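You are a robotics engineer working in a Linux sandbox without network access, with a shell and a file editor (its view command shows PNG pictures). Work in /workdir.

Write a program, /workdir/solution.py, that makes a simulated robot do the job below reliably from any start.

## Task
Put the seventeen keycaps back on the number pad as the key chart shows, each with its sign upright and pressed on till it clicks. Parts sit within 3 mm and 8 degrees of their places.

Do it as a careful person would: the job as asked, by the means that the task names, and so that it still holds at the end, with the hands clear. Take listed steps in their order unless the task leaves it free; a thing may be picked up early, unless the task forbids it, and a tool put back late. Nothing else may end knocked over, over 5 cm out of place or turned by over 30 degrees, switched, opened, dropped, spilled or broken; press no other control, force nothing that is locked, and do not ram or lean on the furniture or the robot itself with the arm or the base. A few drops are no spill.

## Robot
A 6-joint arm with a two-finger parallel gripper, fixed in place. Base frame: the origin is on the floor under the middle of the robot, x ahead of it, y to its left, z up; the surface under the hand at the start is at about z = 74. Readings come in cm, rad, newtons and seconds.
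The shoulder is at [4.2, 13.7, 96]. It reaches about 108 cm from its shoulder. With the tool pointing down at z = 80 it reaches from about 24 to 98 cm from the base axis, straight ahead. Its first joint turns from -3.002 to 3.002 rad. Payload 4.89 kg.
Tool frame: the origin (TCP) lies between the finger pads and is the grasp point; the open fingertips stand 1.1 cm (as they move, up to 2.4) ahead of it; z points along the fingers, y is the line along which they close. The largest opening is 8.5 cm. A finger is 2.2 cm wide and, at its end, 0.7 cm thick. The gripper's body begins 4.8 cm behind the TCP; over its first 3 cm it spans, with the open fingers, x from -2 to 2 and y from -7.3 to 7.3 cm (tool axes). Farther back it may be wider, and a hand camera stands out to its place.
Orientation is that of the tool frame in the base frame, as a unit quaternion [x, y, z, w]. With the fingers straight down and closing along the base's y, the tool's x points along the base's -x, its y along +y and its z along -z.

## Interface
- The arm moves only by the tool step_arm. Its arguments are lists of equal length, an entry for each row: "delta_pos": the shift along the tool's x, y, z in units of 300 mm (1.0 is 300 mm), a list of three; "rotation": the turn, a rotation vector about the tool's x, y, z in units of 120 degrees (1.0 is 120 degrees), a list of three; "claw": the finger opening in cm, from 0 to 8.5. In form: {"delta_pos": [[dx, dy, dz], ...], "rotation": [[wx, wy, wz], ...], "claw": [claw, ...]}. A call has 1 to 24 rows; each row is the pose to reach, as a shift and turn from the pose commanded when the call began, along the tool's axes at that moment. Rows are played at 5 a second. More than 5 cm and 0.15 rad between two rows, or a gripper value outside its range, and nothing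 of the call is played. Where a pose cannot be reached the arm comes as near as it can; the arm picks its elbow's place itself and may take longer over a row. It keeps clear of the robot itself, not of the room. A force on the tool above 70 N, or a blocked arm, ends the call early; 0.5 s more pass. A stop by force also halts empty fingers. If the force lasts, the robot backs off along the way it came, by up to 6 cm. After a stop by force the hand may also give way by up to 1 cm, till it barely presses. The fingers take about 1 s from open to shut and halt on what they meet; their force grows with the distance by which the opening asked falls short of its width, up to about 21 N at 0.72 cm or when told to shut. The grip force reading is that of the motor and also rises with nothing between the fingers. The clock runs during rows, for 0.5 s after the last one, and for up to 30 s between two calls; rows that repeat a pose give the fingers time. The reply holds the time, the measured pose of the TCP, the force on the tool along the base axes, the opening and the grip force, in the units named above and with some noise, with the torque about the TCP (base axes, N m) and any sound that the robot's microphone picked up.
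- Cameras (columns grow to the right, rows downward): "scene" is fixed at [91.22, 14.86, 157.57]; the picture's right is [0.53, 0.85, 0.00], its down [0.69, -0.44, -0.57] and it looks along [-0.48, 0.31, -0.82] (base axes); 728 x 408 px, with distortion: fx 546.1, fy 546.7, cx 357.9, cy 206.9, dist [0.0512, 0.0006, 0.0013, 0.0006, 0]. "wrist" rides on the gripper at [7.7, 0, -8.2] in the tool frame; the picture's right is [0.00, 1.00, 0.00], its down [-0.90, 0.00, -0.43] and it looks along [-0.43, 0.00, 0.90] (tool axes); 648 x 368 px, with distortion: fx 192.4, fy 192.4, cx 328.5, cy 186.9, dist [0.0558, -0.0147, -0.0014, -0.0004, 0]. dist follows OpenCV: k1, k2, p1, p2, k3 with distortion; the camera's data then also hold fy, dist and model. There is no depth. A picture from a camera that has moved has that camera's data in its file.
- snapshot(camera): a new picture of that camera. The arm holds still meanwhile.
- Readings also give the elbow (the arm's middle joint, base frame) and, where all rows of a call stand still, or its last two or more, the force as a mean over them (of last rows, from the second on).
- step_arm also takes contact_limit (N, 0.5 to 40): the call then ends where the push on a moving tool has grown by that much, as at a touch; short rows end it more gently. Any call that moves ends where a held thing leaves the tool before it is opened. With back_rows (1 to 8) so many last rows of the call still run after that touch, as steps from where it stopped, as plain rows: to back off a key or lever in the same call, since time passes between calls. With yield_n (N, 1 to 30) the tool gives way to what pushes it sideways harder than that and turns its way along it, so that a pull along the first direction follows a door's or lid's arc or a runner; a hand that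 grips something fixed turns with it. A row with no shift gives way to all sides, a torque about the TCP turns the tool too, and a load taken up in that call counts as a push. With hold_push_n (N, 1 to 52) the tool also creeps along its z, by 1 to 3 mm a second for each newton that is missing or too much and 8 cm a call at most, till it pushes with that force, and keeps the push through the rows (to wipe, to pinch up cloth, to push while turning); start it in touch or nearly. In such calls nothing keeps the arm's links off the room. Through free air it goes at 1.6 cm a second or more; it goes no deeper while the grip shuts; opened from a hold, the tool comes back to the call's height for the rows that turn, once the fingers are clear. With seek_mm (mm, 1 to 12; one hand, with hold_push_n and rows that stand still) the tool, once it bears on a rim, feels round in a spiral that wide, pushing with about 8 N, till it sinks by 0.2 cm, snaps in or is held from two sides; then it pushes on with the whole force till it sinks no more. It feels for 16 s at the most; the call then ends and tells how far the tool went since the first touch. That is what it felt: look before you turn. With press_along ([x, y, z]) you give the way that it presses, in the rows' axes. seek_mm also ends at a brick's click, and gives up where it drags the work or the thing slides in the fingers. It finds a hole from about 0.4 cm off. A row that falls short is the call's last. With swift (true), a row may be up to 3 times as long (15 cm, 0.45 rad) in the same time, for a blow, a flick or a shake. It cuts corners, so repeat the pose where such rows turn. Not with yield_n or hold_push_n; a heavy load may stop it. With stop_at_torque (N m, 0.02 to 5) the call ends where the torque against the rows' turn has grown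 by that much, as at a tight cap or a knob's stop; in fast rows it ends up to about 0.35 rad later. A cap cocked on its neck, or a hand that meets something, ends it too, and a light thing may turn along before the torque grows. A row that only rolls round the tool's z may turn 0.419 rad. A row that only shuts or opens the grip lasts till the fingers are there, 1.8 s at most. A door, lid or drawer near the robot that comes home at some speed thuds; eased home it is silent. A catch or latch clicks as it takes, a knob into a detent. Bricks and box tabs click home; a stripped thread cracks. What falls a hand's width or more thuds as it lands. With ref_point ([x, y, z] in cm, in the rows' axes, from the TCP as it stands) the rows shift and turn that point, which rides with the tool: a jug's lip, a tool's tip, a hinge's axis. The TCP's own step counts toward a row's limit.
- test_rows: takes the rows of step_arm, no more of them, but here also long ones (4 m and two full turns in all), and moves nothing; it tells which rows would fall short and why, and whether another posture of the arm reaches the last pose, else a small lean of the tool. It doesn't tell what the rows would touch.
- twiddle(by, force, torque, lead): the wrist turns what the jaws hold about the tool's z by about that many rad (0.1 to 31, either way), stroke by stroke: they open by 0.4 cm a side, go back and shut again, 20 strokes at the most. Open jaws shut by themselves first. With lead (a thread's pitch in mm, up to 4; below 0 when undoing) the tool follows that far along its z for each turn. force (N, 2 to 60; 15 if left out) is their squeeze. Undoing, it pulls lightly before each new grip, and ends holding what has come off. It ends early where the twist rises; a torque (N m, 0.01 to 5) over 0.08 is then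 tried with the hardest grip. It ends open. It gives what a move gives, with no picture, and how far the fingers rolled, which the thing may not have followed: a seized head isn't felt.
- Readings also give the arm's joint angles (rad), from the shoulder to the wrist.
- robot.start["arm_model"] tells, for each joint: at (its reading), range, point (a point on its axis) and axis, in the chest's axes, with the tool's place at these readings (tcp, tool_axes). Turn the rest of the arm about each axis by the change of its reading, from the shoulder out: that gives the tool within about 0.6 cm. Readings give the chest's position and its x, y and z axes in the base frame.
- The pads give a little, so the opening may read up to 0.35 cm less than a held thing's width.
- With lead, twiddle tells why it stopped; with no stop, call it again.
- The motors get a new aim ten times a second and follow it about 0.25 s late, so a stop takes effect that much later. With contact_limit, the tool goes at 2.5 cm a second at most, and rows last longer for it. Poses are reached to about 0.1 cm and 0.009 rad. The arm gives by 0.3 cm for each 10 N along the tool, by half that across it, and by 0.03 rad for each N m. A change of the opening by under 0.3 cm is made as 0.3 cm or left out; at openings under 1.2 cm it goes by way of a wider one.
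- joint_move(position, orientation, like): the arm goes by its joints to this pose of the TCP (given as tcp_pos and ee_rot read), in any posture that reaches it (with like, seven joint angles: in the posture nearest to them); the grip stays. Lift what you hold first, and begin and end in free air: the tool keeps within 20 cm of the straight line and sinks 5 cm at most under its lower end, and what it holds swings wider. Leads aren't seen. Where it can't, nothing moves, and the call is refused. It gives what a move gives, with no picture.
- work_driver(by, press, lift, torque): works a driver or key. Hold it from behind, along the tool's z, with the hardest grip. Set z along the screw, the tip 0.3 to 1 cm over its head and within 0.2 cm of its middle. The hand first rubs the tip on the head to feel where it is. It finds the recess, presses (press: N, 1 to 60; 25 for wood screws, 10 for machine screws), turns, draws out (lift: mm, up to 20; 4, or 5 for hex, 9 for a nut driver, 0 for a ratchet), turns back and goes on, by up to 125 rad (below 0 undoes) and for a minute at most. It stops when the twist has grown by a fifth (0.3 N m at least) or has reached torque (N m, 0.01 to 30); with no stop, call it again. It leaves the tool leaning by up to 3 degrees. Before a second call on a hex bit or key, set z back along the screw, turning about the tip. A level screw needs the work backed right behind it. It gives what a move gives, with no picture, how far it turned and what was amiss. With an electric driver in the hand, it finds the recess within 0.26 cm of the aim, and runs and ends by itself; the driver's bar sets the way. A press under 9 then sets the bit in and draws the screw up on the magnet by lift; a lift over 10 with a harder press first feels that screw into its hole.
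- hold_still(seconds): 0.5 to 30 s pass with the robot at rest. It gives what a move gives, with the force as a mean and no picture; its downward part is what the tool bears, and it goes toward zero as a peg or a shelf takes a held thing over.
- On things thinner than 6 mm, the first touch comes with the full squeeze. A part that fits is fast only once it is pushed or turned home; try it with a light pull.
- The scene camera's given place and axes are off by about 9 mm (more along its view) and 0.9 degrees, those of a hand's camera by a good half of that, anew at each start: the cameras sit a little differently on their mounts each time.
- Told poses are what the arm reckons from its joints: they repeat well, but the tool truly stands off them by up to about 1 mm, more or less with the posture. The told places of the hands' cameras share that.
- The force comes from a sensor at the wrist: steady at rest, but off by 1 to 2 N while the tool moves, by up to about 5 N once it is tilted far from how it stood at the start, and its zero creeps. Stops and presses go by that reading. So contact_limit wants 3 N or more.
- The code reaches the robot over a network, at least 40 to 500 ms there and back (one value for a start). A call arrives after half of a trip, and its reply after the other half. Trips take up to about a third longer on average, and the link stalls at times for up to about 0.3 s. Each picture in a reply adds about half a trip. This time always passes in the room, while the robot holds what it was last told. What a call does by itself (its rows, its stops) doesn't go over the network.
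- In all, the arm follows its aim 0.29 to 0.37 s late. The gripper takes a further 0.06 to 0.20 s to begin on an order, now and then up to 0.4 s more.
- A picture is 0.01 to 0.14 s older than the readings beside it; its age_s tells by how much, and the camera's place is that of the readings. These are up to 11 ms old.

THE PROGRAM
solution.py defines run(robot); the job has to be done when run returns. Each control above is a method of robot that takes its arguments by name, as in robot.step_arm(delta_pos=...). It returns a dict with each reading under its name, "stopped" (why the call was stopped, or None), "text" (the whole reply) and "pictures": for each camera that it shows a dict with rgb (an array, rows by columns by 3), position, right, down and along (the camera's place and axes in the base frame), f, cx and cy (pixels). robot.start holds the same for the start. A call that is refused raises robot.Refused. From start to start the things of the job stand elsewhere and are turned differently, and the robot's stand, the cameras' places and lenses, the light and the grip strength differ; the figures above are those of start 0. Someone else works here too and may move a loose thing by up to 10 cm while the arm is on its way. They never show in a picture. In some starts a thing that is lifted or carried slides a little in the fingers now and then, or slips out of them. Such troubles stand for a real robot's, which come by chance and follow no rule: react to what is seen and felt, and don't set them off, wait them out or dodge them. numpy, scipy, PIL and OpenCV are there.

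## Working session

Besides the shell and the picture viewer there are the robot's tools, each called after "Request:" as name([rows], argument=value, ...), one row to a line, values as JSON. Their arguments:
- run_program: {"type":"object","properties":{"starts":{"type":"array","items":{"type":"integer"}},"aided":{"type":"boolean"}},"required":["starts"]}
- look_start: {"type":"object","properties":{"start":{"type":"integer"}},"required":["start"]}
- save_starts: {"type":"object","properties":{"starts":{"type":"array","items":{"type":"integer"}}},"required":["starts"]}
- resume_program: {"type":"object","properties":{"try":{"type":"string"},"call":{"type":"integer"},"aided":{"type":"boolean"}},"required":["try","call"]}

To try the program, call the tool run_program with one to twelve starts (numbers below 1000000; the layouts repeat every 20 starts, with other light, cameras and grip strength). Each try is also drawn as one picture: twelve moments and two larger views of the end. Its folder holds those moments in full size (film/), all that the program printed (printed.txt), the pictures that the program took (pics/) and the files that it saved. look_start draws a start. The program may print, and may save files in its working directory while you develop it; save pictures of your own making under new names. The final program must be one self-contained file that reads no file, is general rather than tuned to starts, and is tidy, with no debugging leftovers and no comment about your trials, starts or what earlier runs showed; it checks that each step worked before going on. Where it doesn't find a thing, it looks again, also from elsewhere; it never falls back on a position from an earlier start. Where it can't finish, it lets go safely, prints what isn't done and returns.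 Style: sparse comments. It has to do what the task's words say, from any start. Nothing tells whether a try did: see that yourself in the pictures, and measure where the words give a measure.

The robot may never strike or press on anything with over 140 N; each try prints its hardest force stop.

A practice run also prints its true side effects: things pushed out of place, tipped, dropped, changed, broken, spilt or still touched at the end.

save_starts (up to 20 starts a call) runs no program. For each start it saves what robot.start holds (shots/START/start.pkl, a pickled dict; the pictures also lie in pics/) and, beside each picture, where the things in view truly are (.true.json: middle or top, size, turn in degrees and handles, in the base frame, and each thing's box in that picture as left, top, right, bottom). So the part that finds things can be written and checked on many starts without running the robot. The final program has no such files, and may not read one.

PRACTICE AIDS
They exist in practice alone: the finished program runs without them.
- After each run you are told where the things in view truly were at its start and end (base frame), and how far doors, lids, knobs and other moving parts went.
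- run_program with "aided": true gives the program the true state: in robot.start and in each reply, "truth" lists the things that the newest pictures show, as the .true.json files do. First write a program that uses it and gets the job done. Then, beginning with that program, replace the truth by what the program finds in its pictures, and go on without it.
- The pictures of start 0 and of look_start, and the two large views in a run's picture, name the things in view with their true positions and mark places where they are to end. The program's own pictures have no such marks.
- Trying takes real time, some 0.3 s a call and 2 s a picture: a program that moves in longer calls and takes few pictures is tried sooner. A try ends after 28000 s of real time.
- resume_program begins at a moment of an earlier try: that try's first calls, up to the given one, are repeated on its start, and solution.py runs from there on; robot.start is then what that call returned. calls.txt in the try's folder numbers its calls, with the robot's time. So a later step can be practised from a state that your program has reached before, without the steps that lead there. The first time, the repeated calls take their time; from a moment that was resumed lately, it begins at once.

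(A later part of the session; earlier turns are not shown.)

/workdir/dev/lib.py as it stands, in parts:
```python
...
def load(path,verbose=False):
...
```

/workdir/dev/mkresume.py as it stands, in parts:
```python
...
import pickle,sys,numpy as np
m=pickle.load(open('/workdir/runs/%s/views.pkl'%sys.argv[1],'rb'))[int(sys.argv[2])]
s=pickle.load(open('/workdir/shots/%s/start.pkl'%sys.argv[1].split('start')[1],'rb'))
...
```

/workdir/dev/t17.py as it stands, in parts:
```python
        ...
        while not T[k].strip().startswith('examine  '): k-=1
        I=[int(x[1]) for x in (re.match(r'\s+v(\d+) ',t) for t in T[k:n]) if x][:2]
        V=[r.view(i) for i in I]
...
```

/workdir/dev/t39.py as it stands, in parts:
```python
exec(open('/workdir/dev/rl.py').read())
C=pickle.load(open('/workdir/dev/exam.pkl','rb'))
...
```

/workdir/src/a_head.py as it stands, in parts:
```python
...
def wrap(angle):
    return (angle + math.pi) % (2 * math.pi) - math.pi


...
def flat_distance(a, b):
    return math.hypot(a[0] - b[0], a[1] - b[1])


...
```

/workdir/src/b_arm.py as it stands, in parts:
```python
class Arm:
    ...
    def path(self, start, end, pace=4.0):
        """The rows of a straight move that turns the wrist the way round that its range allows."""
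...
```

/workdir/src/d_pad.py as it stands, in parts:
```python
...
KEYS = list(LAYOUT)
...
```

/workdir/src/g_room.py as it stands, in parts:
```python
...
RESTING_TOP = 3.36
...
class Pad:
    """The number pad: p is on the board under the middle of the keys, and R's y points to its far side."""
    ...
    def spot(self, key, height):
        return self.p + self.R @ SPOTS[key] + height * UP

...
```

Request:
run_program(starts=[200,201,203,205,207,208,210,213,215,216], aided=false)

```text
start 200: the program ran to its end; ended at 1217 s after 558 calls; force stops 0; side effects: none; picture: runs/019_start200/film.png
truly, at the start (base frame, cm): lock keycap middle [34.7, 49.0, 75.1], turned -38.0 degrees; slash keycap middle [27.2, 49.6, 74.9], turned 119.0 degrees; star keycap middle [73.4, 51.0, 74.6], turned -139.0 degrees; minus keycap middle [39.6, 49.4, 75.1], turned 113.0 degrees; seven keycap middle [19.4, 47.3, 74.6], turned 26.0 degrees; eight keycap middle [64.4, 58.3, 75.1], turned 177.0 degrees; nine keycap middle [36.2, 54.6, 75.1], turned 94.0 degrees; four keycap middle [80.2, 52.1, 74.6], turned -118.0 degrees; five keycap middle [35.8, 44.8, 75.1], turned -2.0 degrees; six keycap middle [68.1, 48.0, 75.1], turned -33.0 degrees; one keycap middle [59.9, 40.8, 74.9], turned 77.0 degrees; two keycap middle [48.3, 41.8, 75.1], turned -47.0 degrees; three keycap middle [35.0, 40.6, 74.9], turned -89.0 degrees; plus keycap middle [41.8, 60.5, 75.1], turned 59.0 degrees; enter keycap middle [56.2, 64.8, 75.1], turned -174.0 degrees; zero keycap middle [72.3, 62.9, 75.0], turned 84.0 degrees
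truly, at the end (base frame, cm): lock keycap middle [47.2, 54.6, 77.2], turned 1.0 degrees; slash keycap middle [49.1, 54.6, 77.2], turned 0.0 degrees; star keycap middle [51.0, 54.6, 77.2], turned -2.0 degrees; minus keycap middle [52.9, 54.6, 77.2], turned 0.0 degrees; seven keycap middle [47.2, 52.7, 77.2], turned 2.0 degrees; eight keycap middle [49.1, 52.7, 77.2], turned -1.0 degrees; nine keycap middle [51.0, 52.7, 77.2], turned 0.0 degrees; four keycap middle [47.2, 50.8, 77.2], turned 0.0 degrees; five keycap middle [49.1, 50.8, 77.2], turned 0.0 degrees; six keycap middle [51.0, 50.8, 77.2], turned -1.0 degrees; one keycap middle [47.2, 48.9, 77.2], turned 0.0 degrees; two keycap middle [49.1, 48.9, 77.2], turned 1.0 degrees; three keycap middle [51.0, 48.9, 77.2], turned 0.0 degrees; plus keycap middle [52.9, 51.7, 77.2], turned 0.0 degrees; enter keycap middle [52.9, 47.9, 77.2], turned 1.0 degrees; zero keycap middle [48.1, 47.0, 77.2], turned 0.0 degrees
All seventeen keycaps are on the pad and pressed home.
dev: t 1217 real 1359 calls 558 pics 100 {'put_on': 21, 'pick': 21, 'set_down': 4, 'search_near': 0, 'circle': 0, 'follow_pad': 0, 'survey': 1} drops 0 slips 0

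start 201: the program ran to its end; ended at 1073 s after 569 calls; force stops 1, the hardest at 70 N; side effects: none; picture: runs/019_start201/film.png
truly, at the start (base frame, cm): lock keycap middle [60.7, 46.4, 75.1], turned -136.0 degrees; slash keycap middle [26.4, 40.6, 74.6], turned -10.0 degrees; star keycap middle [66.7, 47.6, 75.1], turned -101.0 degrees; minus keycap middle [43.6, 47.0, 75.1], turned -101.0 degrees; seven keycap middle [23.9, 53.8, 75.1], turned 170.0 degrees; eight keycap middle [56.3, 68.2, 75.1], turned -71.0 degrees; nine keycap middle [62.2, 57.6, 75.1], turned -81.0 degrees; four keycap middle [71.1, 56.1, 74.6], turned -164.0 degrees; five keycap middle [29.3, 53.6, 75.1], turned 36.0 degrees; six keycap middle [62.3, 53.4, 75.1], turned 176.0 degrees; one keycap middle [58.6, 52.5, 75.1], turned 84.0 degrees; two keycap middle [32.1, 47.0, 75.1], turned 156.0 degrees; three keycap middle [52.4, 53.7, 75.1], turned 73.0 degrees; plus keycap middle [31.2, 67.3, 75.1], turned 125.0 degrees; enter keycap middle [62.2, 67.3, 75.1], turned -107.0 degrees; zero keycap middle [34.2, 59.8, 75.1], turned 23.0 degrees
truly, at the end (base frame, cm): lock keycap middle [42.2, 59.6, 77.2], turned 0.0 degrees; slash keycap middle [44.1, 59.6, 77.2], turned 0.0 degrees; star keycap middle [46.0, 59.6, 77.2], turned 0.0 degrees; minus keycap middle [47.9, 59.6, 77.2], turned 0.0 degrees; seven keycap middle [42.2, 57.7, 77.2], turned 0.0 degrees; eight keycap middle [44.1, 57.7, 77.2], turned 0.0 degrees; nine keycap middle [46.0, 57.7, 77.2], turned 0.0 degrees; four keycap middle [42.2, 55.8, 77.2], turned 1.0 degrees; five keycap middle [44.1, 55.8, 77.2], turned 0.0 degrees; six keycap middle [46.0, 55.8, 77.2], turned -1.0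 degrees; one keycap middle [42.2, 53.9, 77.2], turned 1.0 degrees; two keycap middle [44.1, 53.9, 77.2], turned 0.0 degrees; three keycap middle [46.0, 53.9, 77.2], turned 0.0 degrees; plus keycap middle [47.9, 56.8, 77.2], turned 0.0 degrees; enter keycap middle [47.9, 53.0, 77.2], turned 0.0 degrees; zero keycap middle [43.1, 52.0, 77.2], turned 0.0 degrees
All seventeen keycaps are on the pad and pressed home.
dev: t 1073 real 1280 calls 569 pics 112 {'put_on': 23, 'pick': 20, 'set_down': 1, 'search_near': 2, 'circle': 1, 'follow_pad': 1, 'survey': 1} drops 0 slips 1

start 203: the program ran to its end; ended at 1944 s after 866 calls; force stops 0; side effects: none; picture: runs/019_start203/film.png
truly, at the start (base frame, cm): lock keycap middle [42.9, 50.4, 74.8], turned -88.0 degrees; slash keycap middle [29.7, 42.8, 74.6], turned -40.0 degrees; star keycap middle [74.4, 55.7, 74.6], turned 180.0 degrees; minus keycap middle [59.2, 60.0, 75.1], turned -6.0 degrees; seven keycap middle [30.0, 56.2, 75.1], turned 61.0 degrees; eight keycap middle [42.0, 69.2, 75.1], turned 137.0 degrees; nine keycap middle [62.3, 68.6, 75.1], turned -176.0 degrees; four keycap middle [75.1, 44.5, 74.6], turned -113.0 degrees; five keycap middle [35.8, 54.8, 75.1], turned -2.0 degrees; six keycap middle [56.1, 50.9, 75.0], turned 161.0 degrees; one keycap middle [61.5, 50.5, 74.9], turned 134.0 degrees; two keycap middle [38.0, 50.7, 74.9], turned 151.0 degrees; three keycap middle [34.4, 59.4, 75.1], turned 142.0 degrees; plus keycap middle [43.2, 74.3, 75.1], turned 103.0 degrees; enter keycap middle [66.0, 64.1, 75.1], turned -129.0 degrees; zero keycap middle [64.5, 74.0, 75.1], turned -86.0 degrees
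truly, at the end (base frame, cm): lock keycap middle [47.2, 64.6, 77.2], turned -1.0 degrees; slash keycap middle [49.0, 64.5, 77.4], turned -1.0 degrees; star keycap middle [51.0, 64.6, 77.2], turned -2.0 degrees; minus keycap middle [52.9, 64.6, 77.2], turned 2.0 degrees; seven keycap middle [47.2, 62.7, 77.2], turned -1.0 degrees; eight keycap middle [49.1, 62.7, 77.2], turned 0.0 degrees; nine keycap middle [51.0, 62.7, 77.2], turned 0.0 degrees; four keycap middle [47.2, 60.8, 77.2], turned 0.0 degrees; five keycap middle [49.1, 60.8, 77.2], turned 0.0 degrees; six keycap middle [51.0, 60.8, 77.2], turned 0.0 degrees; one keycap middle [47.2, 58.9, 77.2], turned 0.0 degrees; two keycap middle [49.1, 58.9, 77.2], turned 0.0 degrees; three keycap middle [51.0, 58.9, 77.2], turned 0.0 degrees; plus keycap middle [52.9, 61.8, 77.2], turned -1.0 degrees; enter keycap middle [52.9, 57.9, 77.2], turned 0.0 degrees; zero keycap middle [48.1, 57.0, 77.2], turned 0.0 degrees
Not on the pad: /
dev: t 1944 real 2263 calls 866 pics 211 {'put_on': 42, 'pick': 40, 'set_down': 6, 'search_near': 1, 'circle': 2, 'follow_pad': 15, 'survey': 6} drops 0 slips 0

start 205: the program ran to its end; ended at 1441 s after 654 calls; force stops 0; side effects: none; picture: runs/019_start205/film.png
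truly, at the start (base frame, cm): lock keycap middle [40.8, 48.1, 75.1], turned -131.0 degrees; slash keycap middle [26.6, 46.8, 74.6], turned 57.0 degrees; star keycap middle [78.6, 42.3, 74.6], turned 128.0 degrees; minus keycap middle [32.2, 49.4, 75.1], turned -176.0 degrees; seven keycap middle [27.6, 38.4, 74.6], turned 81.0 degrees; eight keycap middle [60.3, 65.7, 75.0], turned -157.0 degrees; nine keycap middle [48.9, 61.1, 75.1], turned 109.0 degrees; four keycap middle [68.4, 35.2, 74.6], turned 114.0 degrees; five keycap middle [39.3, 42.5, 75.1], turned -78.0 degrees; six keycap middle [64.2, 48.7, 75.1], turned 123.0 degrees; one keycap middle [50.7, 40.4, 74.9], turned -160.0 degrees; two keycap middle [63.4, 44.5, 75.1], turned -136.0 degrees; three keycap middle [44.3, 42.3, 75.1], turned 90.0 degrees; plus keycap middle [44.0, 61.1, 75.1], turned -120.0 degrees; enter keycap middle [58.4, 52.3, 75.1], turned 26.0 degrees; zero keycap middle [55.3, 60.7, 75.1], turned 12.0 degrees
truly, at the end (base frame, cm): lock keycap middle [47.2, 54.6, 77.2], turned 0.0 degrees; slash keycap middle [49.1, 54.6, 77.2], turned 0.0 degrees; star keycap middle [51.0, 54.6, 77.2], turned 0.0 degrees; minus keycap middle [52.9, 54.6, 77.2], turned 0.0 degrees; seven keycap middle [47.2, 52.7, 77.2], turned 0.0 degrees; eight keycap middle [49.1, 52.7, 77.2], turned -1.0 degrees; nine keycap middle [51.0, 52.7, 77.2], turned 0.0 degrees; four keycap middle [47.2, 50.8, 77.2], turned 0.0 degrees; five keycap middle [49.1, 50.8, 77.2], turned 0.0 degrees; six keycap middle [51.0, 50.8, 77.2], turned 1.0 degrees; one keycap middle [47.2, 48.9, 77.2], turned 0.0 degrees; two keycap middle [49.1, 48.9, 77.2], turned 0.0 degrees; three keycap middle [51.0, 48.9, 77.2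], turned 0.0 degrees; plus keycap middle [52.9, 51.8, 77.2], turned -1.0 degrees; enter keycap middle [52.9, 48.0, 77.2], turned 0.0 degrees; zero keycap middle [48.1, 47.0, 77.2], turned -1.0 degrees
All seventeen keycaps are on the pad and pressed home.
dev: t 1441 real 1604 calls 654 pics 148 {'put_on': 24, 'pick': 20, 'set_down': 3, 'search_near': 0, 'circle': 7, 'follow_pad': 0, 'survey': 2} drops 0 slips 0

start 207: the program ran to its end; ended at 1078 s after 551 calls; force stops 0; side effects: none; picture: runs/019_start207/film.png
truly, at the start (base frame, cm): lock keycap middle [31.0, 47.3, 75.1], turned 110.0 degrees; slash keycap middle [13.3, 48.6, 74.6], turned -47.0 degrees; star keycap middle [65.2, 48.5, 75.1], turned -34.0 degrees; minus keycap middle [41.4, 39.8, 74.6], turned 135.0 degrees; seven keycap middle [25.8, 50.0, 75.1], turned -6.0 degrees; eight keycap middle [60.1, 61.9, 75.1], turned -37.0 degrees; nine keycap middle [52.6, 61.7, 75.1], turned 161.0 degrees; four keycap middle [66.2, 35.7, 74.6], turned 98.0 degrees; five keycap middle [31.6, 40.4, 74.9], turned 148.0 degrees; six keycap middle [52.3, 50.0, 75.1], turned -11.0 degrees; one keycap middle [56.9, 40.3, 74.9], turned 138.0 degrees; two keycap middle [36.3, 40.6, 74.9], turned 110.0 degrees; three keycap middle [53.0, 44.8, 75.1], turned -111.0 degrees; plus keycap middle [25.5, 64.2, 75.1], turned -15.0 degrees; enter keycap middle [48.3, 61.0, 75.1], turned -45.0 degrees; zero keycap middle [34.4, 64.9, 75.1], turned 152.0 degrees
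truly, at the end (base frame, cm): lock keycap middle [42.2, 54.6, 77.2], turned 0.0 degrees; slash keycap middle [44.1, 54.6, 77.2], turned -1.0 degrees; star keycap middle [46.0, 54.6, 77.2], turned 0.0 degrees; minus keycap middle [47.9, 54.6, 77.2], turned -1.0 degrees; seven keycap middle [42.2, 52.7, 77.2], turned 0.0 degrees; eight keycap middle [44.1, 52.7, 77.2], turned 0.0 degrees; nine keycap middle [46.0, 52.7, 77.2], turned 0.0 degrees; four keycap middle [42.2, 50.8, 77.2], turned 0.0 degrees; five keycap middle [44.1, 50.8, 77.2], turned 3.0 degrees; six keycap middle [46.0, 50.8, 77.2], turned -1.0 degrees; one keycap middle [42.2, 48.9, 77.2], turned 0.0 degrees; two keycap middle [44.1, 48.9, 77.2], turned 0.0 degrees; three keycap middle [46.0, 48.9, 77.2], turned 2.0 degrees; plus keycap middle [47.9, 51.7, 77.2], turned 0.0 degrees; enter keycap middle [47.9, 47.9, 77.2], turned 0.0 degrees; zero keycap middle [43.1, 47.0, 77.2], turned 0.0 degrees
All seventeen keycaps are on the pad and pressed home.
dev: t 1078 real 1294 calls 551 pics 108 {'put_on': 21, 'pick': 20, 'set_down': 3, 'search_near': 1, 'circle': 2, 'follow_pad': 0, 'survey': 1} drops 0 slips 0

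start 208: the program ran to its end; ended at 978 s after 503 calls; force stops 0; side effects: none; picture: runs/019_start208/film.png
truly, at the start (base frame, cm): lock keycap middle [31.5, 44.8, 74.6], turned -86.0 degrees; slash keycap middle [17.9, 42.4, 74.6], turned 17.0 degrees; star keycap middle [65.7, 41.9, 74.6], turned 146.0 degrees; minus keycap middle [53.5, 44.9, 74.6], turned 105.0 degrees; seven keycap middle [24.6, 46.0, 75.0], turned -16.0 degrees; eight keycap middle [52.2, 62.7, 75.1], turned -153.0 degrees; nine keycap middle [40.2, 66.1, 75.1], turned 60.0 degrees; four keycap middle [74.4, 58.4, 74.6], turned -15.0 degrees; five keycap middle [28.2, 49.6, 75.1], turned 75.0 degrees; six keycap middle [68.2, 62.2, 74.6], turned 169.0 degrees; one keycap middle [54.3, 53.2, 75.1], turned -33.0 degrees; two keycap middle [43.0, 47.1, 75.1], turned -29.0 degrees; three keycap middle [36.6, 55.0, 75.1], turned 27.0 degrees; plus keycap middle [25.1, 61.6, 75.1], turned -13.0 degrees; enter keycap middle [31.4, 56.7, 75.1], turned -56.0 degrees; zero keycap middle [30.8, 68.0, 75.1], turned -100.0 degrees
truly, at the end (base frame, cm): lock keycap middle [42.2, 59.6, 77.2], turned 1.0 degrees; slash keycap middle [44.1, 59.6, 77.2], turned 1.0 degrees; star keycap middle [46.0, 59.6, 77.2], turned 0.0 degrees; minus keycap middle [47.9, 59.6, 77.2], turned 0.0 degrees; seven keycap middle [42.2, 57.7, 77.2], turned 0.0 degrees; eight keycap middle [44.1, 57.7, 77.2], turned 0.0 degrees; nine keycap middle [46.0, 57.7, 77.2], turned 0.0 degrees; four keycap middle [42.2, 55.8, 77.2], turned 0.0 degrees; five keycap middle [44.1, 55.8, 77.2], turned 0.0 degrees; six keycap middle [46.0, 55.8, 77.2], turned 0.0 degrees; one keycap middle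 [42.2, 53.9, 77.2], turned 0.0 degrees; two keycap middle [44.1, 53.9, 77.2], turned 0.0 degrees; three keycap middle [46.0, 53.9, 77.2], turned 1.0 degrees; plus keycap middle [47.9, 56.8, 77.2], turned 1.0 degrees; enter keycap middle [47.9, 52.9, 77.2], turned -2.0 degrees; zero keycap middle [43.1, 52.0, 77.2], turned 0.0 degrees
All seventeen keycaps are on the pad and pressed home.
dev: t 978 real 1171 calls 503 pics 97 {'put_on': 21, 'pick': 18, 'set_down': 1, 'search_near': 0, 'circle': 0, 'follow_pad': 0, 'survey': 1} drops 0 slips 0

start 210: the program ran to its end; ended at 1378 s after 620 calls; force stops 0; side effects: none; picture: runs/019_start210/film.png
truly, at the start (base frame, cm): lock keycap middle [37.5, 50.8, 74.9], turned 4.0 degrees; slash keycap middle [30.8, 44.1, 74.6], turned 78.0 degrees; star keycap middle [74.4, 48.9, 74.6], turned -157.0 degrees; minus keycap middle [66.2, 55.3, 75.1], turned 101.0 degrees; seven keycap middle [35.0, 55.4, 75.1], turned -166.0 degrees; eight keycap middle [75.5, 71.7, 75.1], turned 146.0 degrees; nine keycap middle [34.6, 71.8, 75.1], turned -87.0 degrees; four keycap middle [78.0, 60.7, 74.6], turned -4.0 degrees; five keycap middle [50.1, 50.7, 74.9], turned 6.0 degrees; six keycap middle [43.3, 49.9, 74.6], turned -120.0 degrees; one keycap middle [55.5, 52.6, 75.1], turned -169.0 degrees; two keycap middle [45.8, 60.0, 75.1], turned 2.0 degrees; three keycap middle [46.9, 54.4, 75.1], turned -173.0 degrees; plus keycap middle [39.6, 64.4, 75.1], turned -106.0 degrees; enter keycap middle [67.5, 64.0, 75.1], turned -131.0 degrees; zero keycap middle [46.4, 70.6, 75.1], turned -45.0 degrees
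truly, at the end (base frame, cm): lock keycap middle [52.2, 64.6, 77.2], turned 0.0 degrees; slash keycap middle [54.1, 64.6, 77.2], turned -1.0 degrees; star keycap middle [56.0, 64.6, 77.2], turned -1.0 degrees; minus keycap middle [57.9, 64.6, 77.2], turned 0.0 degrees; seven keycap middle [52.2, 62.7, 77.2], turned -1.0 degrees; eight keycap middle [54.1, 62.7, 77.2], turned 0.0 degrees; nine keycap middle [56.0, 62.7, 77.2], turned 0.0 degrees; four keycap middle [52.2, 60.8, 77.2], turned 0.0 degrees; five keycap middle [54.1, 60.8, 77.2], turned -1.0 degrees; six keycap middle [56.0, 60.8, 77.2], turned 0.0 degrees; one keycap middle [52.2, 58.9, 77.2], turned 0.0 degrees; two keycap middle [54.1, 58.9, 77.2], turned 0.0 degrees; three keycap middle [56.0, 58.9, 77.2], turned 1.0 degrees; plus keycap middle [57.9, 61.8, 77.2], turned 0.0 degrees; enter keycap middle [57.9, 57.9, 77.2], turned 1.0 degrees; zero keycap middle [53.1, 57.0, 77.2], turned 1.0 degrees
All seventeen keycaps are on the pad and pressed home.
dev: t 1378 real 1497 calls 620 pics 107 {'put_on': 22, 'pick': 22, 'set_down': 5, 'search_near': 0, 'circle': 2, 'follow_pad': 0, 'survey': 1} drops 0 slips 0

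start 213: the program ran to its end; ended at 1295 s after 608 calls; force stops 0; side effects: none; picture: runs/019_start213/film.png
truly, at the start (base frame, cm): lock keycap middle [51.0, 54.7, 75.1], turned -104.0 degrees; slash keycap middle [30.2, 42.7, 74.6], turned -61.0 degrees; star keycap middle [87.1, 59.9, 74.6], turned 1.0 degrees; minus keycap middle [63.9, 40.9, 74.6], turned 16.0 degrees; seven keycap middle [39.3, 45.0, 74.6], turned -174.0 degrees; eight keycap middle [48.6, 69.8, 75.1], turned -85.0 degrees; nine keycap middle [59.7, 66.3, 75.1], turned 92.0 degrees; four keycap middle [83.4, 48.4, 74.6], turned 34.0 degrees; five keycap middle [46.0, 45.0, 74.6], turned -115.0 degrees; six keycap middle [78.1, 46.8, 75.1], turned -27.0 degrees; one keycap middle [51.4, 50.2, 75.1], turned -42.0 degrees; two keycap middle [56.7, 46.7, 75.1], turned -48.0 degrees; three keycap middle [51.7, 45.5, 74.9], turned 141.0 degrees; plus keycap middle [47.0, 65.3, 75.1], turned -95.0 degrees; enter keycap middle [72.3, 61.4, 75.1], turned -145.0 degrees; zero keycap middle [78.8, 61.9, 75.1], turned 25.0 degrees
truly, at the end (base frame, cm): lock keycap middle [57.2, 59.6, 77.2], turned 0.0 degrees; slash keycap middle [59.1, 59.6, 77.2], turned 0.0 degrees; star keycap middle [61.0, 59.6, 77.2], turned -3.0 degrees; minus keycap middle [62.9, 59.6, 77.2], turned 1.0 degrees; seven keycap middle [57.2, 57.7, 77.2], turned 0.0 degrees; eight keycap middle [59.1, 57.7, 77.2], turned 0.0 degrees; nine keycap middle [61.0, 57.7, 77.2], turned 1.0 degrees; four keycap middle [57.2, 55.8, 77.2], turned 0.0 degrees; five keycap middle [59.1, 55.8, 77.2], turned 0.0 degrees; six keycap middle [61.0, 55.8, 77.2], turned -1.0 degrees; one keycap middle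 [57.2, 53.9, 77.2], turned 0.0 degrees; two keycap middle [59.1, 53.9, 77.2], turned 0.0 degrees; three keycap middle [61.0, 53.9, 77.2], turned 0.0 degrees; plus keycap middle [62.9, 56.8, 77.2], turned 0.0 degrees; enter keycap middle [62.9, 53.0, 77.2], turned 2.0 degrees; zero keycap middle [58.1, 52.0, 77.2], turned -1.0 degrees
All seventeen keycaps are on the pad and pressed home.
dev: t 1295 real 1432 calls 608 pics 115 {'put_on': 25, 'pick': 21, 'set_down': 4, 'search_near': 1, 'circle': 1, 'follow_pad': 0, 'survey': 1} drops 0 slips 0

start 215: the program ran to its end; ended at 985 s after 527 calls; force stops 0; side effects: none; picture: runs/019_start215/film.png
truly, at the start (base frame, cm): lock keycap middle [70.0, -5.8, 75.1], turned -93.0 degrees; slash keycap middle [67.4, 9.8, 74.6], turned 119.0 degrees; star keycap middle [75.0, -43.4, 74.6], turned -20.0 degrees; minus keycap middle [70.3, -35.7, 75.1], turned -127.0 degrees; seven keycap middle [62.1, 3.4, 74.6], turned -54.0 degrees; eight keycap middle [79.8, -12.1, 75.1], turned -32.0 degrees; nine keycap middle [83.8, -6.1, 75.1], turned -59.0 degrees; four keycap middle [68.7, -46.4, 74.6], turned 104.0 degrees; five keycap middle [60.6, -9.4, 74.9], turned 57.0 degrees; six keycap middle [62.6, -22.6, 75.1], turned -79.0 degrees; one keycap middle [59.9, -33.5, 74.6], turned 28.0 degrees; two keycap middle [63.1, -37.4, 75.1], turned 93.0 degrees; three keycap middle [61.4, -13.7, 75.1], turned 22.0 degrees; plus keycap middle [78.5, -6.2, 75.1], turned -81.0 degrees; enter keycap middle [80.4, -34.5, 75.1], turned -31.0 degrees; zero keycap middle [76.2, -34.3, 75.1], turned 82.0 degrees
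truly, at the end (base frame, cm): lock keycap middle [74.6, -17.2, 77.2], turned -90.0 degrees; slash keycap middle [74.6, -19.1, 77.2], turned -91.0 degrees; star keycap middle [74.6, -21.0, 77.2], turned -89.0 degrees; minus keycap middle [74.6, -22.9, 77.2], turned -90.0 degrees; seven keycap middle [72.7, -17.2, 77.2], turned -90.0 degrees; eight keycap middle [72.7, -19.1, 77.2], turned -90.0 degrees; nine keycap middle [72.7, -21.0, 77.2], turned -90.0 degrees; four keycap middle [70.8, -17.2, 77.2], turned -87.0 degrees; five keycap middle [70.8, -19.1, 77.2], turned -90.0 degrees; six keycap middle [70.8, -21.0, 77.2], turned -92.0 degrees; one keycap middle [68.9, -17.2, 77.2], turned -89.0 degrees; two keycap middle [68.9, -19.1, 77.2], turned -90.0 degrees; three keycap middle [68.9, -21.0, 77.2], turned -90.0 degrees; plus keycap middle [71.8, -22.9, 77.2], turned -89.0 degrees; enter keycap middle [68.0, -22.9, 77.2], turned -88.0 degrees; zero keycap middle [67.0, -18.1, 77.2], turned -90.0 degrees
All seventeen keycaps are on the pad and pressed home.
dev: t 985 real 1140 calls 527 pics 101 {'put_on': 23, 'pick': 18, 'set_down': 1, 'search_near': 0, 'circle': 0, 'follow_pad': 0, 'survey': 1} drops 0 slips 0

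start 216: the program ran to its end; ended at 1261 s after 608 calls; force stops 0; side effects: none; picture: runs/019_start216/film.png
truly, at the start (base frame, cm): lock keycap middle [48.6, 51.4, 75.1], turned 125.0 degrees; slash keycap middle [32.0, 48.4, 74.6], turned 61.0 degrees; star keycap middle [73.8, 65.3, 74.6], turned 65.0 degrees; minus keycap middle [65.4, 52.2, 75.1], turned 35.0 degrees; seven keycap middle [19.0, 56.0, 74.6], turned -109.0 degrees; eight keycap middle [63.0, 74.6, 75.1], turned -7.0 degrees; nine keycap middle [54.3, 72.3, 75.1], turned 180.0 degrees; four keycap middle [82.2, 64.2, 74.6], turned 8.0 degrees; five keycap middle [36.5, 53.1, 75.1], turned -57.0 degrees; six keycap middle [40.8, 50.1, 74.8], turned 35.0 degrees; one keycap middle [58.6, 58.6, 75.1], turned -101.0 degrees; two keycap middle [36.1, 60.1, 75.1], turned -161.0 degrees; three keycap middle [40.8, 54.8, 75.1], turned 4.0 degrees; plus keycap middle [40.1, 65.9, 75.1], turned -4.0 degrees; enter keycap middle [50.2, 71.1, 75.1], turned 100.0 degrees; zero keycap middle [36.2, 73.4, 75.1], turned 151.0 degrees
truly, at the end (base frame, cm): lock keycap middle [47.2, 64.6, 77.2], turned -2.0 degrees; slash keycap middle [49.1, 64.6, 77.2], turned -1.0 degrees; star keycap middle [51.0, 64.6, 77.2], turned -1.0 degrees; minus keycap middle [52.9, 64.6, 77.2], turned -1.0 degrees; seven keycap middle [47.2, 62.7, 77.2], turned 0.0 degrees; eight keycap middle [49.1, 62.7, 77.2], turned 0.0 degrees; nine keycap middle [51.0, 62.7, 77.2], turned 0.0 degrees; four keycap middle [47.2, 60.8, 77.2], turned 1.0 degrees; five keycap middle [49.1, 60.8, 77.2], turned -1.0 degrees; six keycap middle [51.0, 60.8, 77.2], turned -1.0 degrees; one keycap middle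 [47.2, 58.9, 77.2], turned 1.0 degrees; two keycap middle [49.1, 58.9, 77.2], turned 0.0 degrees; three keycap middle [51.0, 58.9, 77.2], turned -1.0 degrees; plus keycap middle [52.9, 61.8, 77.2], turned 0.0 degrees; enter keycap middle [52.9, 57.9, 77.2], turned 0.0 degrees; zero keycap middle [48.1, 57.0, 77.2], turned 0.0 degrees
All seventeen keycaps are on the pad and pressed home.
dev: t 1261 real 1499 calls 608 pics 117 {'put_on': 25, 'pick': 22, 'set_down': 4, 'search_near': 2, 'circle': 2, 'follow_pad': 0, 'survey': 1} drops 0 slips 1
```

```bash
cd /workdir && python3 dev/brief.py 019/203; grep -n "passed its limit" runs/019_start201/trace.txt | cut -c1-250; python3 dev/brief.py 019/201
```

```text
76 . e:.@50,51 t29 G(-0.45,0.75,0.0) set_do
161 6 e:6@56,51 t24 G(-0.45,0.75,0.0) set_do
215 NL e:Num Lock@43,50 t20 G(-0.25,0.75,0.0) set_do
382 1 e:1@62,50 t18 G(-0.25,0.75,0.0) set_do
470 2 e:2@38,51 t20 G(-0.45,0.75,0.0) set_do
558 0 e:0@65,74 t0 G(-0.25,0.75,0.0) set_do
579 0 e:0@59,58 t0 G
605 0 e:0@48,57 t2 DONE
622 7 e:7@30,56 t0 G !pick
640 7 o search
728 / e:/@30,43 t0 G
755 / e:/@49,64 t22 G(-0.85,0.20,0.0) !pick
769 / follow e:/@49,64 t23 G(-0.85,0.20,0.0) !pick
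787 / follow e:/@49,64 t23 G(-0.25,0.75,0.0) !pick
805 / follow e:/@49,64 t23 G(0.25,0.75,0.0) !pick
823 4 follow o c:4@75,44 t0 G DONE
865 / e:/@49,64 t22 G(-0.25,0.75,0.0) !pick
879 / follow e:/@49,64 t22 G(0.25,0.75,0.0) !pick
903 / follow e:/@49,64 t22 G(0.25,0.75,0.0) !pick
921 / follow e:/@49,64 t23 G(0.45,0.20,0.0) !pick
944 / follow e:/@49,64 t22 G(-0.25,0.75,0.0) !pick
963 / follow e:/@49,64 t23 G(-0.45,0.20,0.0) !pick
989 / follow e:/@49,64 t23 G(0.65,0.20,0.1) !pick
1007 / follow e:/@49,64 t22 G(0.65,0.20,0.1) !pick
1034 / follow e:/@49,64 t22 G(-0.65,0.20,0.0) !pick
1053 / follow e:/@49,64 t23 G(0.65,0.20,0.1) !pick
1079 / follow e:/@49,64 t23 G(-0.85,0.20,0.0) !pick
1097 / follow e:/@49,64 t23 G(-0.25,0.75,0.0) !pick
475:      c371 t705 [33.23 66.04 78.04] F [0.3, 0.4, 0.6] w 0.0 stopped in row 6: the force on the tool passed its limit at 
258 5 o search
342 9 e:9@62,58 t0 G
369 9 e:9@46,57 t25 G(-0.45,0.50,0.0) set_do
388 9 follow e:9@54,53 t0 G DONE
460 + e:+@31,67 t0 G !carry !place SLIP search
480 + e:+@33,66 t0 G
507 + e:+@48,57 t4 DONE
563 En e:Enter@62,67 t0 G
588 En e:Enter@48,53 t4 DONE
```

```bash
cd /workdir && sed -n 728,822p runs/019_start203/trace.txt | cut -c1-190; sed -n 460,480p runs/019_start201/trace.txt | cut -c1-220
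```

```text
  press-> True
put_on  1
  examine  </ [29.72 42.84 75.44] tilt 21 yaw -37.2 s 0.94/1>
    choose_grasp-> <G / w 2.80 lean 0.00 bite 0.40 shift 0.0 land [0.000 0.000]> <-  </ [29.72 42.84 75.44] tilt 0 yaw -37.2 s 0.00/0>
    v109 call 570
    v110 call 572
    read_cap-> [</ [29.77 42.8  75.03] tilt 7 yaw -40.4 s 0.95/2> <4 [29.69 42.85 75.04] tilt 29 yaw -42.5 s 0.46/2>] <- [29.72 42.84 75.44] [v109 v110]
  examine-> </ [29.77 42.8  75.05] tilt 0 yaw -40.5 s 0.95/0>
  choose_grasp-> <G / w 2.80 lean 0.00 bite 0.40 shift 0.0 land [0.000 0.000]> <-  </ [29.77 42.8  75.05] tilt 0 yaw -40.5 s 0.95/0>
  pick  </ [29.77 42.8  75.05] tilt 0 yaw -40.5 s 0.95/0> <G / w 2.80 lean 0.00 bite 0.40 shift 0.0 land [0.000 0.000]>
    c573 t1056 [29.86 42.81 80.61] F [0.3, 0.5, -0.1] w 2.79 
    c574 t1059 [29.79 42.8  77.07] F [-0.1, 0.0, 0.1] w 2.79 
    c575 t1061 [29.79 42.8  77.08] F [-0.3, 0.6, 0.1] w 1.63 
  pick-> True
  place 
    carry-> True <-  [49.11 64.57 80.13]
    v111 call 579
    pad_stays-> True <-  v111
    c580 t1078 [49.11 64.63 81.28] F [-0.4, -0.1, -0.4] w 1.63 
    c581 t1079 [49.12 64.51 81.17] F [-0.5, 0.5, -0.2] w 1.63 
    c582 t1080 [49.09 64.6  81.14] F [-0.7, 0.1, -0.6] w 1.63 
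    c583 t1081 [49.12 64.59 81.23] F [-0.2, 0.3, -0.3] w 1.63 
    c584 t1083 [49.07 64.54 80.17] F [-0.1, 0.3, 1.1] w 1.63 
    c585 t1085 [49.07 64.54 80.17] F [0.1, 0.4, 0.0] w 2.45 
    c586 t1086 [49.06 64.53 80.62] F [-0.2, -0.1, -0.8] w 2.45 
  place-> True
  v112 call 587
  fit_cap-> </ [48.89 64.65 77.81] tilt 16 yaw 2.4 s 0.44/1> <- </ [49.11 64.57 77.81] tilt 0 yaw -0.1 s 0.88/0> [v112]
put_on  1
  examine  </ [49.11 64.57 77.81] tilt 0 yaw -0.1 s 0.88/0>
    choose_grasp-> <G / w 2.80 lean 0.00 bite 0.40 shift 0.0 land [0.000 0.000]> <-  </ [49.11 64.57 77.81] tilt 0 yaw -0.1 s 0.00/0>
    v113 call 589
    v114 call 591
    read_cap-> [</ [48.88 64.41 77.84] tilt 20 yaw 1.2 s 0.92/2> <4 [48.77 64.42 77.85] tilt 27 yaw -2.7 s 0.39/2>] <- [49.11 64.57 77.81] [v113 v114]
  examine-> </ [48.88 64.41 77.83] tilt 22 yaw 1.3 s 0.92/2>
  choose_grasp-> <G / w 2.80 lean -0.85 bite 0.20 shift 0.0 land [-0.850 0.000]> <-  </ [48.88 64.41 77.83] tilt 22 yaw 1.3 s 0.92/2>
  v115 call 593
  pick  </ [48.88 64.41 77.83] tilt 22 yaw 1.3 s 0.92/2> <G / w 2.80 lean -0.85 bite 0.20 shift 0.0 land [-0.850 0.000]>
    c594 t1101 [47.9  67.66 82.03] F [-0.4, -0.5, 0.6] w 2.79 
    c595 t1103 [48.36 66.44 80.23] F [-0.9, 0.7, 2.1] w 2.79 stopped in row 7: the force on the tool changed by as much a
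    c596 t1104 [48.1  67.18 81.3 ] F [-0.2, -0.2, 0.5] w 2.79 
  pick-> False
put_on  1
  follow_pad 
    v116 call 598
    v117 call 600
  follow_pad-> False
  examine  </ [48.88 64.41 77.83] tilt 22 yaw 1.3 s 0.92/0>
    choose_grasp-> <G / w 2.80 lean 0.00 bite 0.40 shift 0.0 land [0.000 0.000]> <-  </ [48.88 64.41 77.83] tilt 0 yaw 1.3 s 0.00/0>
    v118 call 602
    v119 call 604
    read_cap-> [</ [48.88 64.39 77.76] tilt 23 yaw 1.2 s 0.91/2> <4 [49.   64.84 77.82] tilt 12 yaw 175.7 s 0.38/2>] <- [48.88 64.41 77.83] [v118 v119]
  examine-> </ [48.88 64.39 77.76] tilt 23 yaw 1.2 s 0.91/2>
  choose_grasp-> <G / w 2.80 lean -0.85 bite 0.20 shift 0.4 land [-0.850 0.000]> <-  </ [48.88 64.39 77.76] tilt 23 yaw 1.2 s 0.91/2>
  v120 call 606
  pick  </ [48.88 64.39 77.76] tilt 23 yaw 1.2 s 0.91/2> <G / w 2.80 lean -0.85 bite 0.20 shift 0.4 land [-0.850 0.000]>
    c607 t1140 [51.77 63.37 82.21] F [-0.9, 1.8, 0.1] w 2.79 
    c608 t1142 [50.75 63.76 80.7 ] F [-0.6, 1.4, 1.2] w 2.79 stopped in row 7: the force on the tool changed by as much a
    c609 t1144 [51.15 63.58 81.33] F [-1.0, 1.9, -0.4] w 2.79 
  pick-> False
put_on  1
  follow_pad 
    v121 call 611
    v122 call 613
  follow_pad-> False
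  examine  </ [48.88 64.39 77.76] tilt 23 yaw 1.2 s 0.91/0>
    choose_grasp-> <G / w 2.80 lean 0.00 bite 0.40 shift 0.0 land [0.000 0.000]> <-  </ [48.88 64.39 77.76] tilt 0 yaw 1.2 s 0.00/0>
    v123 call 615
    v124 call 617
    read_cap-> [</ [48.9  64.39 77.77] tilt 19 yaw 1.5 s 0.92/2> <4 [49.49 64.74 79.16] tilt 34 yaw 179.0 s 0.28/2>] <- [48.88 64.39 77.76] [v123 v124]
  examine-> </ [48.9  64.4  77.78] tilt 23 yaw 1.4 s 0.92/2>
  choose_grasp-> <G / w 2.80 lean -0.25 bite 0.75 shift 0.0 land [-0.250 0.000]> <-  </ [48.9  64.4  77.78] tilt 23 yaw 1.4 s 0.92/2>
  v125 call 619
  pick  </ [48.9  64.4  77.78] tilt 23 yaw 1.4 s 0.92/2> <G / w 2.80 lean -0.25 bite 0.75 shift 0.0 land [-0.250 0.000]>
    c620 t1185 [48.88 63.22 82.02] F [0.0, 1.2, -0.3] w 2.79 
    c621 t1187 [48.96 63.56 80.56] F [-0.1, 0.6, -0.8] w 2.79 stopped in row 6: the force on the tool changed by as much a
    c622 t1188 [48.94 63.37 81.15] F [0.4, 1.2, -1.1] w 2.79 
  pick-> False
put_on  1
  follow_pad 
    v126 call 624
    v127 call 626
  follow_pad-> False
  examine  </ [48.9  64.4  77.78] tilt 23 yaw 1.4 s 0.92/0>
    choose_grasp-> <G / w 2.80 lean 0.00 bite 0.40 shift 0.0 land [0.000 0.000]> <-  </ [48.9  64.4  77.78] tilt 0 yaw 1.4 s 0.00/0>
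    v128 call 628
    v129 call 630
    read_cap-> [</ [48.88 64.41 77.75] tilt 23 yaw 1.2 s 0.94/2> <4 [49.   64.84 77.82] tilt 15 yaw 175.9 s 0.37/2>] <- [48.9  64.4  77.78] [v128 v129]
  examine-> </ [48.88 64.41 77.75] tilt 23 yaw 1.1 s 0.94/2>
  choose_grasp-> <G / w 2.80 lean 0.25 bite 0.75 shift 0.0 land [0.250 0.000]> <-  </ [48.88 64.41 77.75] tilt 23 yaw 1.1 s 0.94/2>
  v130 call 632
  pick  </ [48.88 64.41 77.75] tilt 23 yaw 1.1 s 0.94/2> <G / w 2.80 lean 0.25 bite 0.75 shift 0.0 land [0.250 0.000]>
    c633 t1229 [48.92 63.25 82.01] F [0.6, 1.1, -0.3] w 2.79 
    c634 t1231 [48.92 63.6  80.52] F [-0.1, 1.1, 0.3] w 2.79 stopped in row 6: the force on the tool changed by as much a
    c635 t1232 [48.86 63.36 81.22] F [0.2, 1.4, -0.9] w 2.79 
  press-> True
put_on  7
  examine  <+ [31.31 67.37 75.44] tilt 1 yaw 124.4 s 0.93/1>
    choose_grasp-> <G + w 4.70 lean 0.00 bite 0.40 shift 0.0 land [0.000 0.000]> <-  <+ [31.31 67.37 75.44] tilt 0 yaw 124.4 s 0.00/0>
    v76 call 364
    v77 call 366
    read_cap-> [<+ [31.21 67.3  75.7 ] tilt 3 yaw 124.5 s 0.96/2> <* [31.29 67.34 75.64] tilt 15 yaw 124.5 s 0.58/2> <Num Lock [30.88 68.   75.66] tilt 31 yaw 31.5 s 0.49/2>] <- [31.31 67.37 75.44] [v76 v77]
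  examine-> <+ [31.21 67.3  75.7 ] tilt 0 yaw 124.4 s 0.96/0>
  choose_grasp-> <G + w 4.70 lean 0.00 bite 0.40 shift 0.0 land [0.000 0.000]> <-  <+ [31.21 67.3  75.7 ] tilt 0 yaw 124.4 s 0.96/0>
  pick  <+ [31.21 67.3  75.7 ] tilt 0 yaw 124.4 s 0.96/0> <G + w 4.70 lean 0.00 bite 0.40 shift 0.0 land [0.000 0.000]>
    c367 t697 [31.16 67.24 80.72] F [-0.4, 0.5, 0.3] w 4.73 
    c368 t699 [31.21 67.3  77.56] F [0.0, 0.4, 0.9] w 4.73 
    c369 t702 [31.21 67.29 77.57] F [0.3, 0.2, 0.9] w 3.51 
  pick-> True
  place 
      c371 t705 [33.23 66.04 78.04] F [0.3, 0.4, 0.6] w 0.0 stopped in row 6: the force on the tool passed its limit at 
    carry-> False <-  [47.89 56.77 80.04]
  place-> False
  c372 t706 [33.23 66.03 80.96] F [-0.1, 0.4, -0.3] w 0.0 stopped in row 3: the held thing left the tool; the commande
  search_near  [33.23 66.04 76.17] 7
    v78 call 375
```

View /workdir/runs/019_start203/film.png

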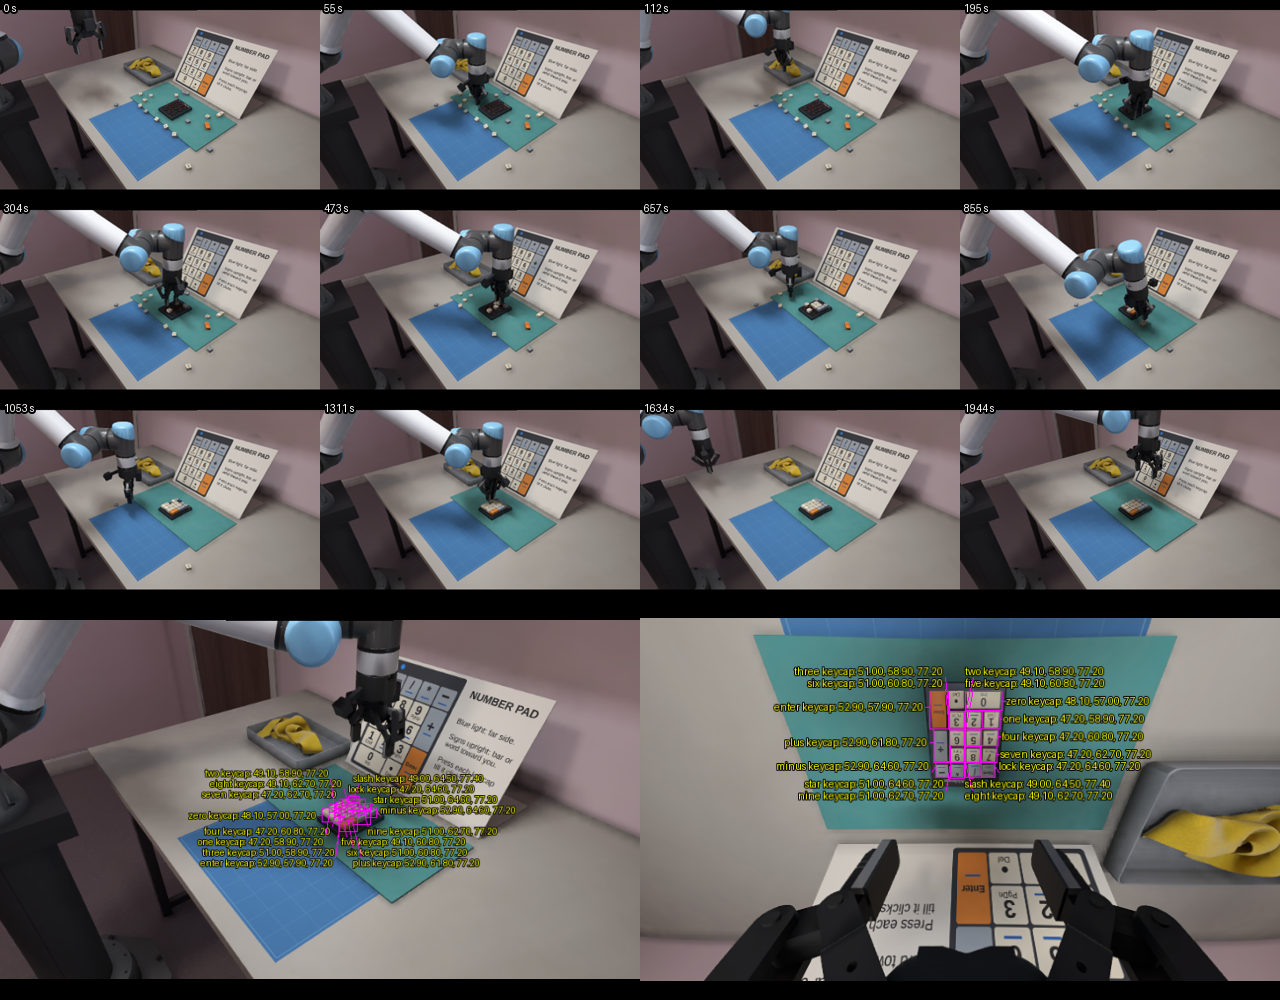

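```bash
cd /workdir && cat dev/mkresume.py; cat > dev/t40.py <<'EOF'
exec(open('/workdir/dev/rl.py').read())
import re
# examined caps near their own place that were not taken as resting
for d in sorted(glob.glob('/workdir/runs/01[2-9]_start*')):
    if not os.path.exists(d+'/views.pkl'): continue
    L=open(d+'/trace.txt').read().split('\n'); M=pickle.load(open(d+'/views.pkl','rb')); v=None
    for i,l in enumerate(L):
        if m:=re.match(r'\s+v(\d+) ',l): v=int(m[1]); vl=l
        if m:=re.match(r'  (?:examine|circle)-> <(.*?) \[(.*?)\] tilt (\S+) yaw (\S+) s (\S+)/',l):
            if m[1] not in KEYS: continue
            key=KEYS.index(m[1]); p=np.array(m[2].split(),float); pad=Pad(*M[v]['pad']); s=pad.spot(key,RESTING_TOP)
            if flat_distance(p,s)<1.0 and not L[i+1].startswith('  press'):
                nxt=[x.strip()[:14] for x in L[i+1:i+40] if x.startswith('  pick->')][:1]
                print(os.path.basename(d),'v',v,'call',M[v]['call'],m[1],'off',np.round(p-s,2),'tilt',m[3],'yaw %.0f'%np.degrees(wrap(np.radians(float(m[4]))-pad.yaw)),'s',m[5],len(M[v]['seated']),nxt)
EOF
python3 dev/t40.py | awk '!($1=="019_start203" && n++>0)'
```

```text
# usage: mkresume.py RUN VIEW_INDEX  -> appends a resume harness to solution.py
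import pickle,sys,numpy as np
m=pickle.load(open('/workdir/runs/%s/views.pkl'%sys.argv[1],'rb'))[int(sys.argv[2])]
s=pickle.load(open('/workdir/shots/%s/start.pkl'%sys.argv[1].split('start')[1],'rb'))
base={k:s[k] for k in('arm_model','chest position','chest axes')}
open('/workdir/solution.py','a').write('''
_init = Arm.__init__
def _resumed(self, robot):
    robot.start = {**robot.start, **%r}
    _init(self, robot)
Arm.__init__ = _resumed
def _state(self):
    self.mount, self.pad, self.seated = np.array(%r), Pad(np.array(%r), %r), %r
    self.arm.move(self.arm.p + 2 * UP)
Job.find_pad = _state
Job.calibrate_camera = lambda self: True
_survey = Job.survey
def _later(self):
    self.sweep = max(self.sweep, 1); _survey(self)
Job.survey = _later
'''%(base,m['mount'].tolist(),m['pad'][0].tolist(),float(m['pad'][1]),{int(k) for k in m['seated']}))
print('call',m['call'],m['tag'],len(m['seated']))
013_start17 v 86 call 340 6 off [ 0.16 -0.22  0.05] tilt 25 yaw 1 s 0.91 2 ['pick-> True']
013_start17 v 132 call 566 - off [-0.16 -0.29  0.  ] tilt 31 yaw -3 s 0.78 5 ['pick-> False']
013_start17 v 135 call 575 - off [-0.16 -0.29  0.09] tilt 32 yaw -2 s 0.97 5 ['pick-> False']
013_start17 v 138 call 588 - off [ 0.2   0.19 -0.17] tilt 2 yaw 1 s 0.97 5 ['pick-> True']
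013_start19 v 151 call 521 + off [-0.7  -0.   -0.13] tilt 45 yaw 2 s 0.00 3 ['pick-> True']
013_start3 v 164 call 752 Enter off [-0.27 -0.19  0.29] tilt 24 yaw 4 s 0.58 11 ['pick-> True']
014_start15 v 178 call 669 - off [-0.32  0.18  0.1 ] tilt 25 yaw 3 s 0.95 6 ['pick-> False']
014_start15 v 181 call 682 - off [ 0.26 -0.04 -0.19] tilt 1 yaw 5 s 0.97 6 ['pick-> True']
014_start15 v 239 call 936 2 off [ 0.1  -0.03  0.29] tilt 67 yaw 90 s 0.00 10 ['pick-> True']
014_start37 v 135 call 597 Num Lock off [ 0.95 -0.   -0.07] tilt 46 yaw 28 s 0.00 9 ['pick-> True']
014_start7 v 251 call 994 5 off [-0.17  0.29 -1.16] tilt 166 yaw -17 s 0.00 15 ['pick-> False']
014_start7 v 282 call 1077 2 off [-0.21  0.19 -1.13] tilt 169 yaw 111 s 0.00 16 ['pick-> False']
015_start23 v 140 call 523 + off [0.62 0.39 0.28] tilt 96 yaw 11 s 0.00 4 ['pick-> True']
015_start26 v 113 call 441 5 off [ 0.15 -0.57 -0.87] tilt 131 yaw -105 s 0.00 5 ['pick-> True']
015_start28 v 66 call 248 8 off [ 0.75  0.53 -1.19] tilt 148 yaw 41 s 0.00 1 ['pick-> True']
015_start28 v 162 call 701 5 off [-0.77 -0.32  0.31] tilt 36 yaw 26 s 0.86 9 ['pick-> True']
015_start35 v 86 call 349 5 off [-0.37  0.47 -0.98] tilt 131 yaw -177 s 0.00 5 ['pick-> False']
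015_start35 v 93 call 372 5 off [-0.42  0.38 -0.92] tilt 131 yaw 90 s 0.00 5 ['pick-> True']
015_start39 v 187 call 788 9 off [-0.06  0.67 -0.35] tilt 55 yaw 6 s 0.00 10 ['pick-> True']
018_start111 v 94 call 505 4 off [-0.19  0.16  0.09] tilt 25 yaw -1 s 0.82 15 ['pick-> False']
018_start117 v 44 call 142 6 off [-0.05 -0.66 -0.34] tilt 55 yaw 1 s 0.00 1 ['pick-> True']
019_start201 v 64 call 299 9 off [ 0.07 -0.3   0.1 ] tilt 25 yaw 1 s 0.94 8 ['pick-> True']
019_start203 v 114 call 591 / off [-0.23 -0.16  0.02] tilt 22 yaw 1 s 0.92 15 ['pick-> False']
```

Request:
save_starts(starts=[111,201,203])

```text
shots/111: start.pkl, pics/000_scene.true.json, pics/000_wrist.true.json
shots/201: start.pkl, pics/000_scene.true.json, pics/000_wrist.true.json
shots/203: start.pkl, pics/000_scene.true.json, pics/000_wrist.true.json
```

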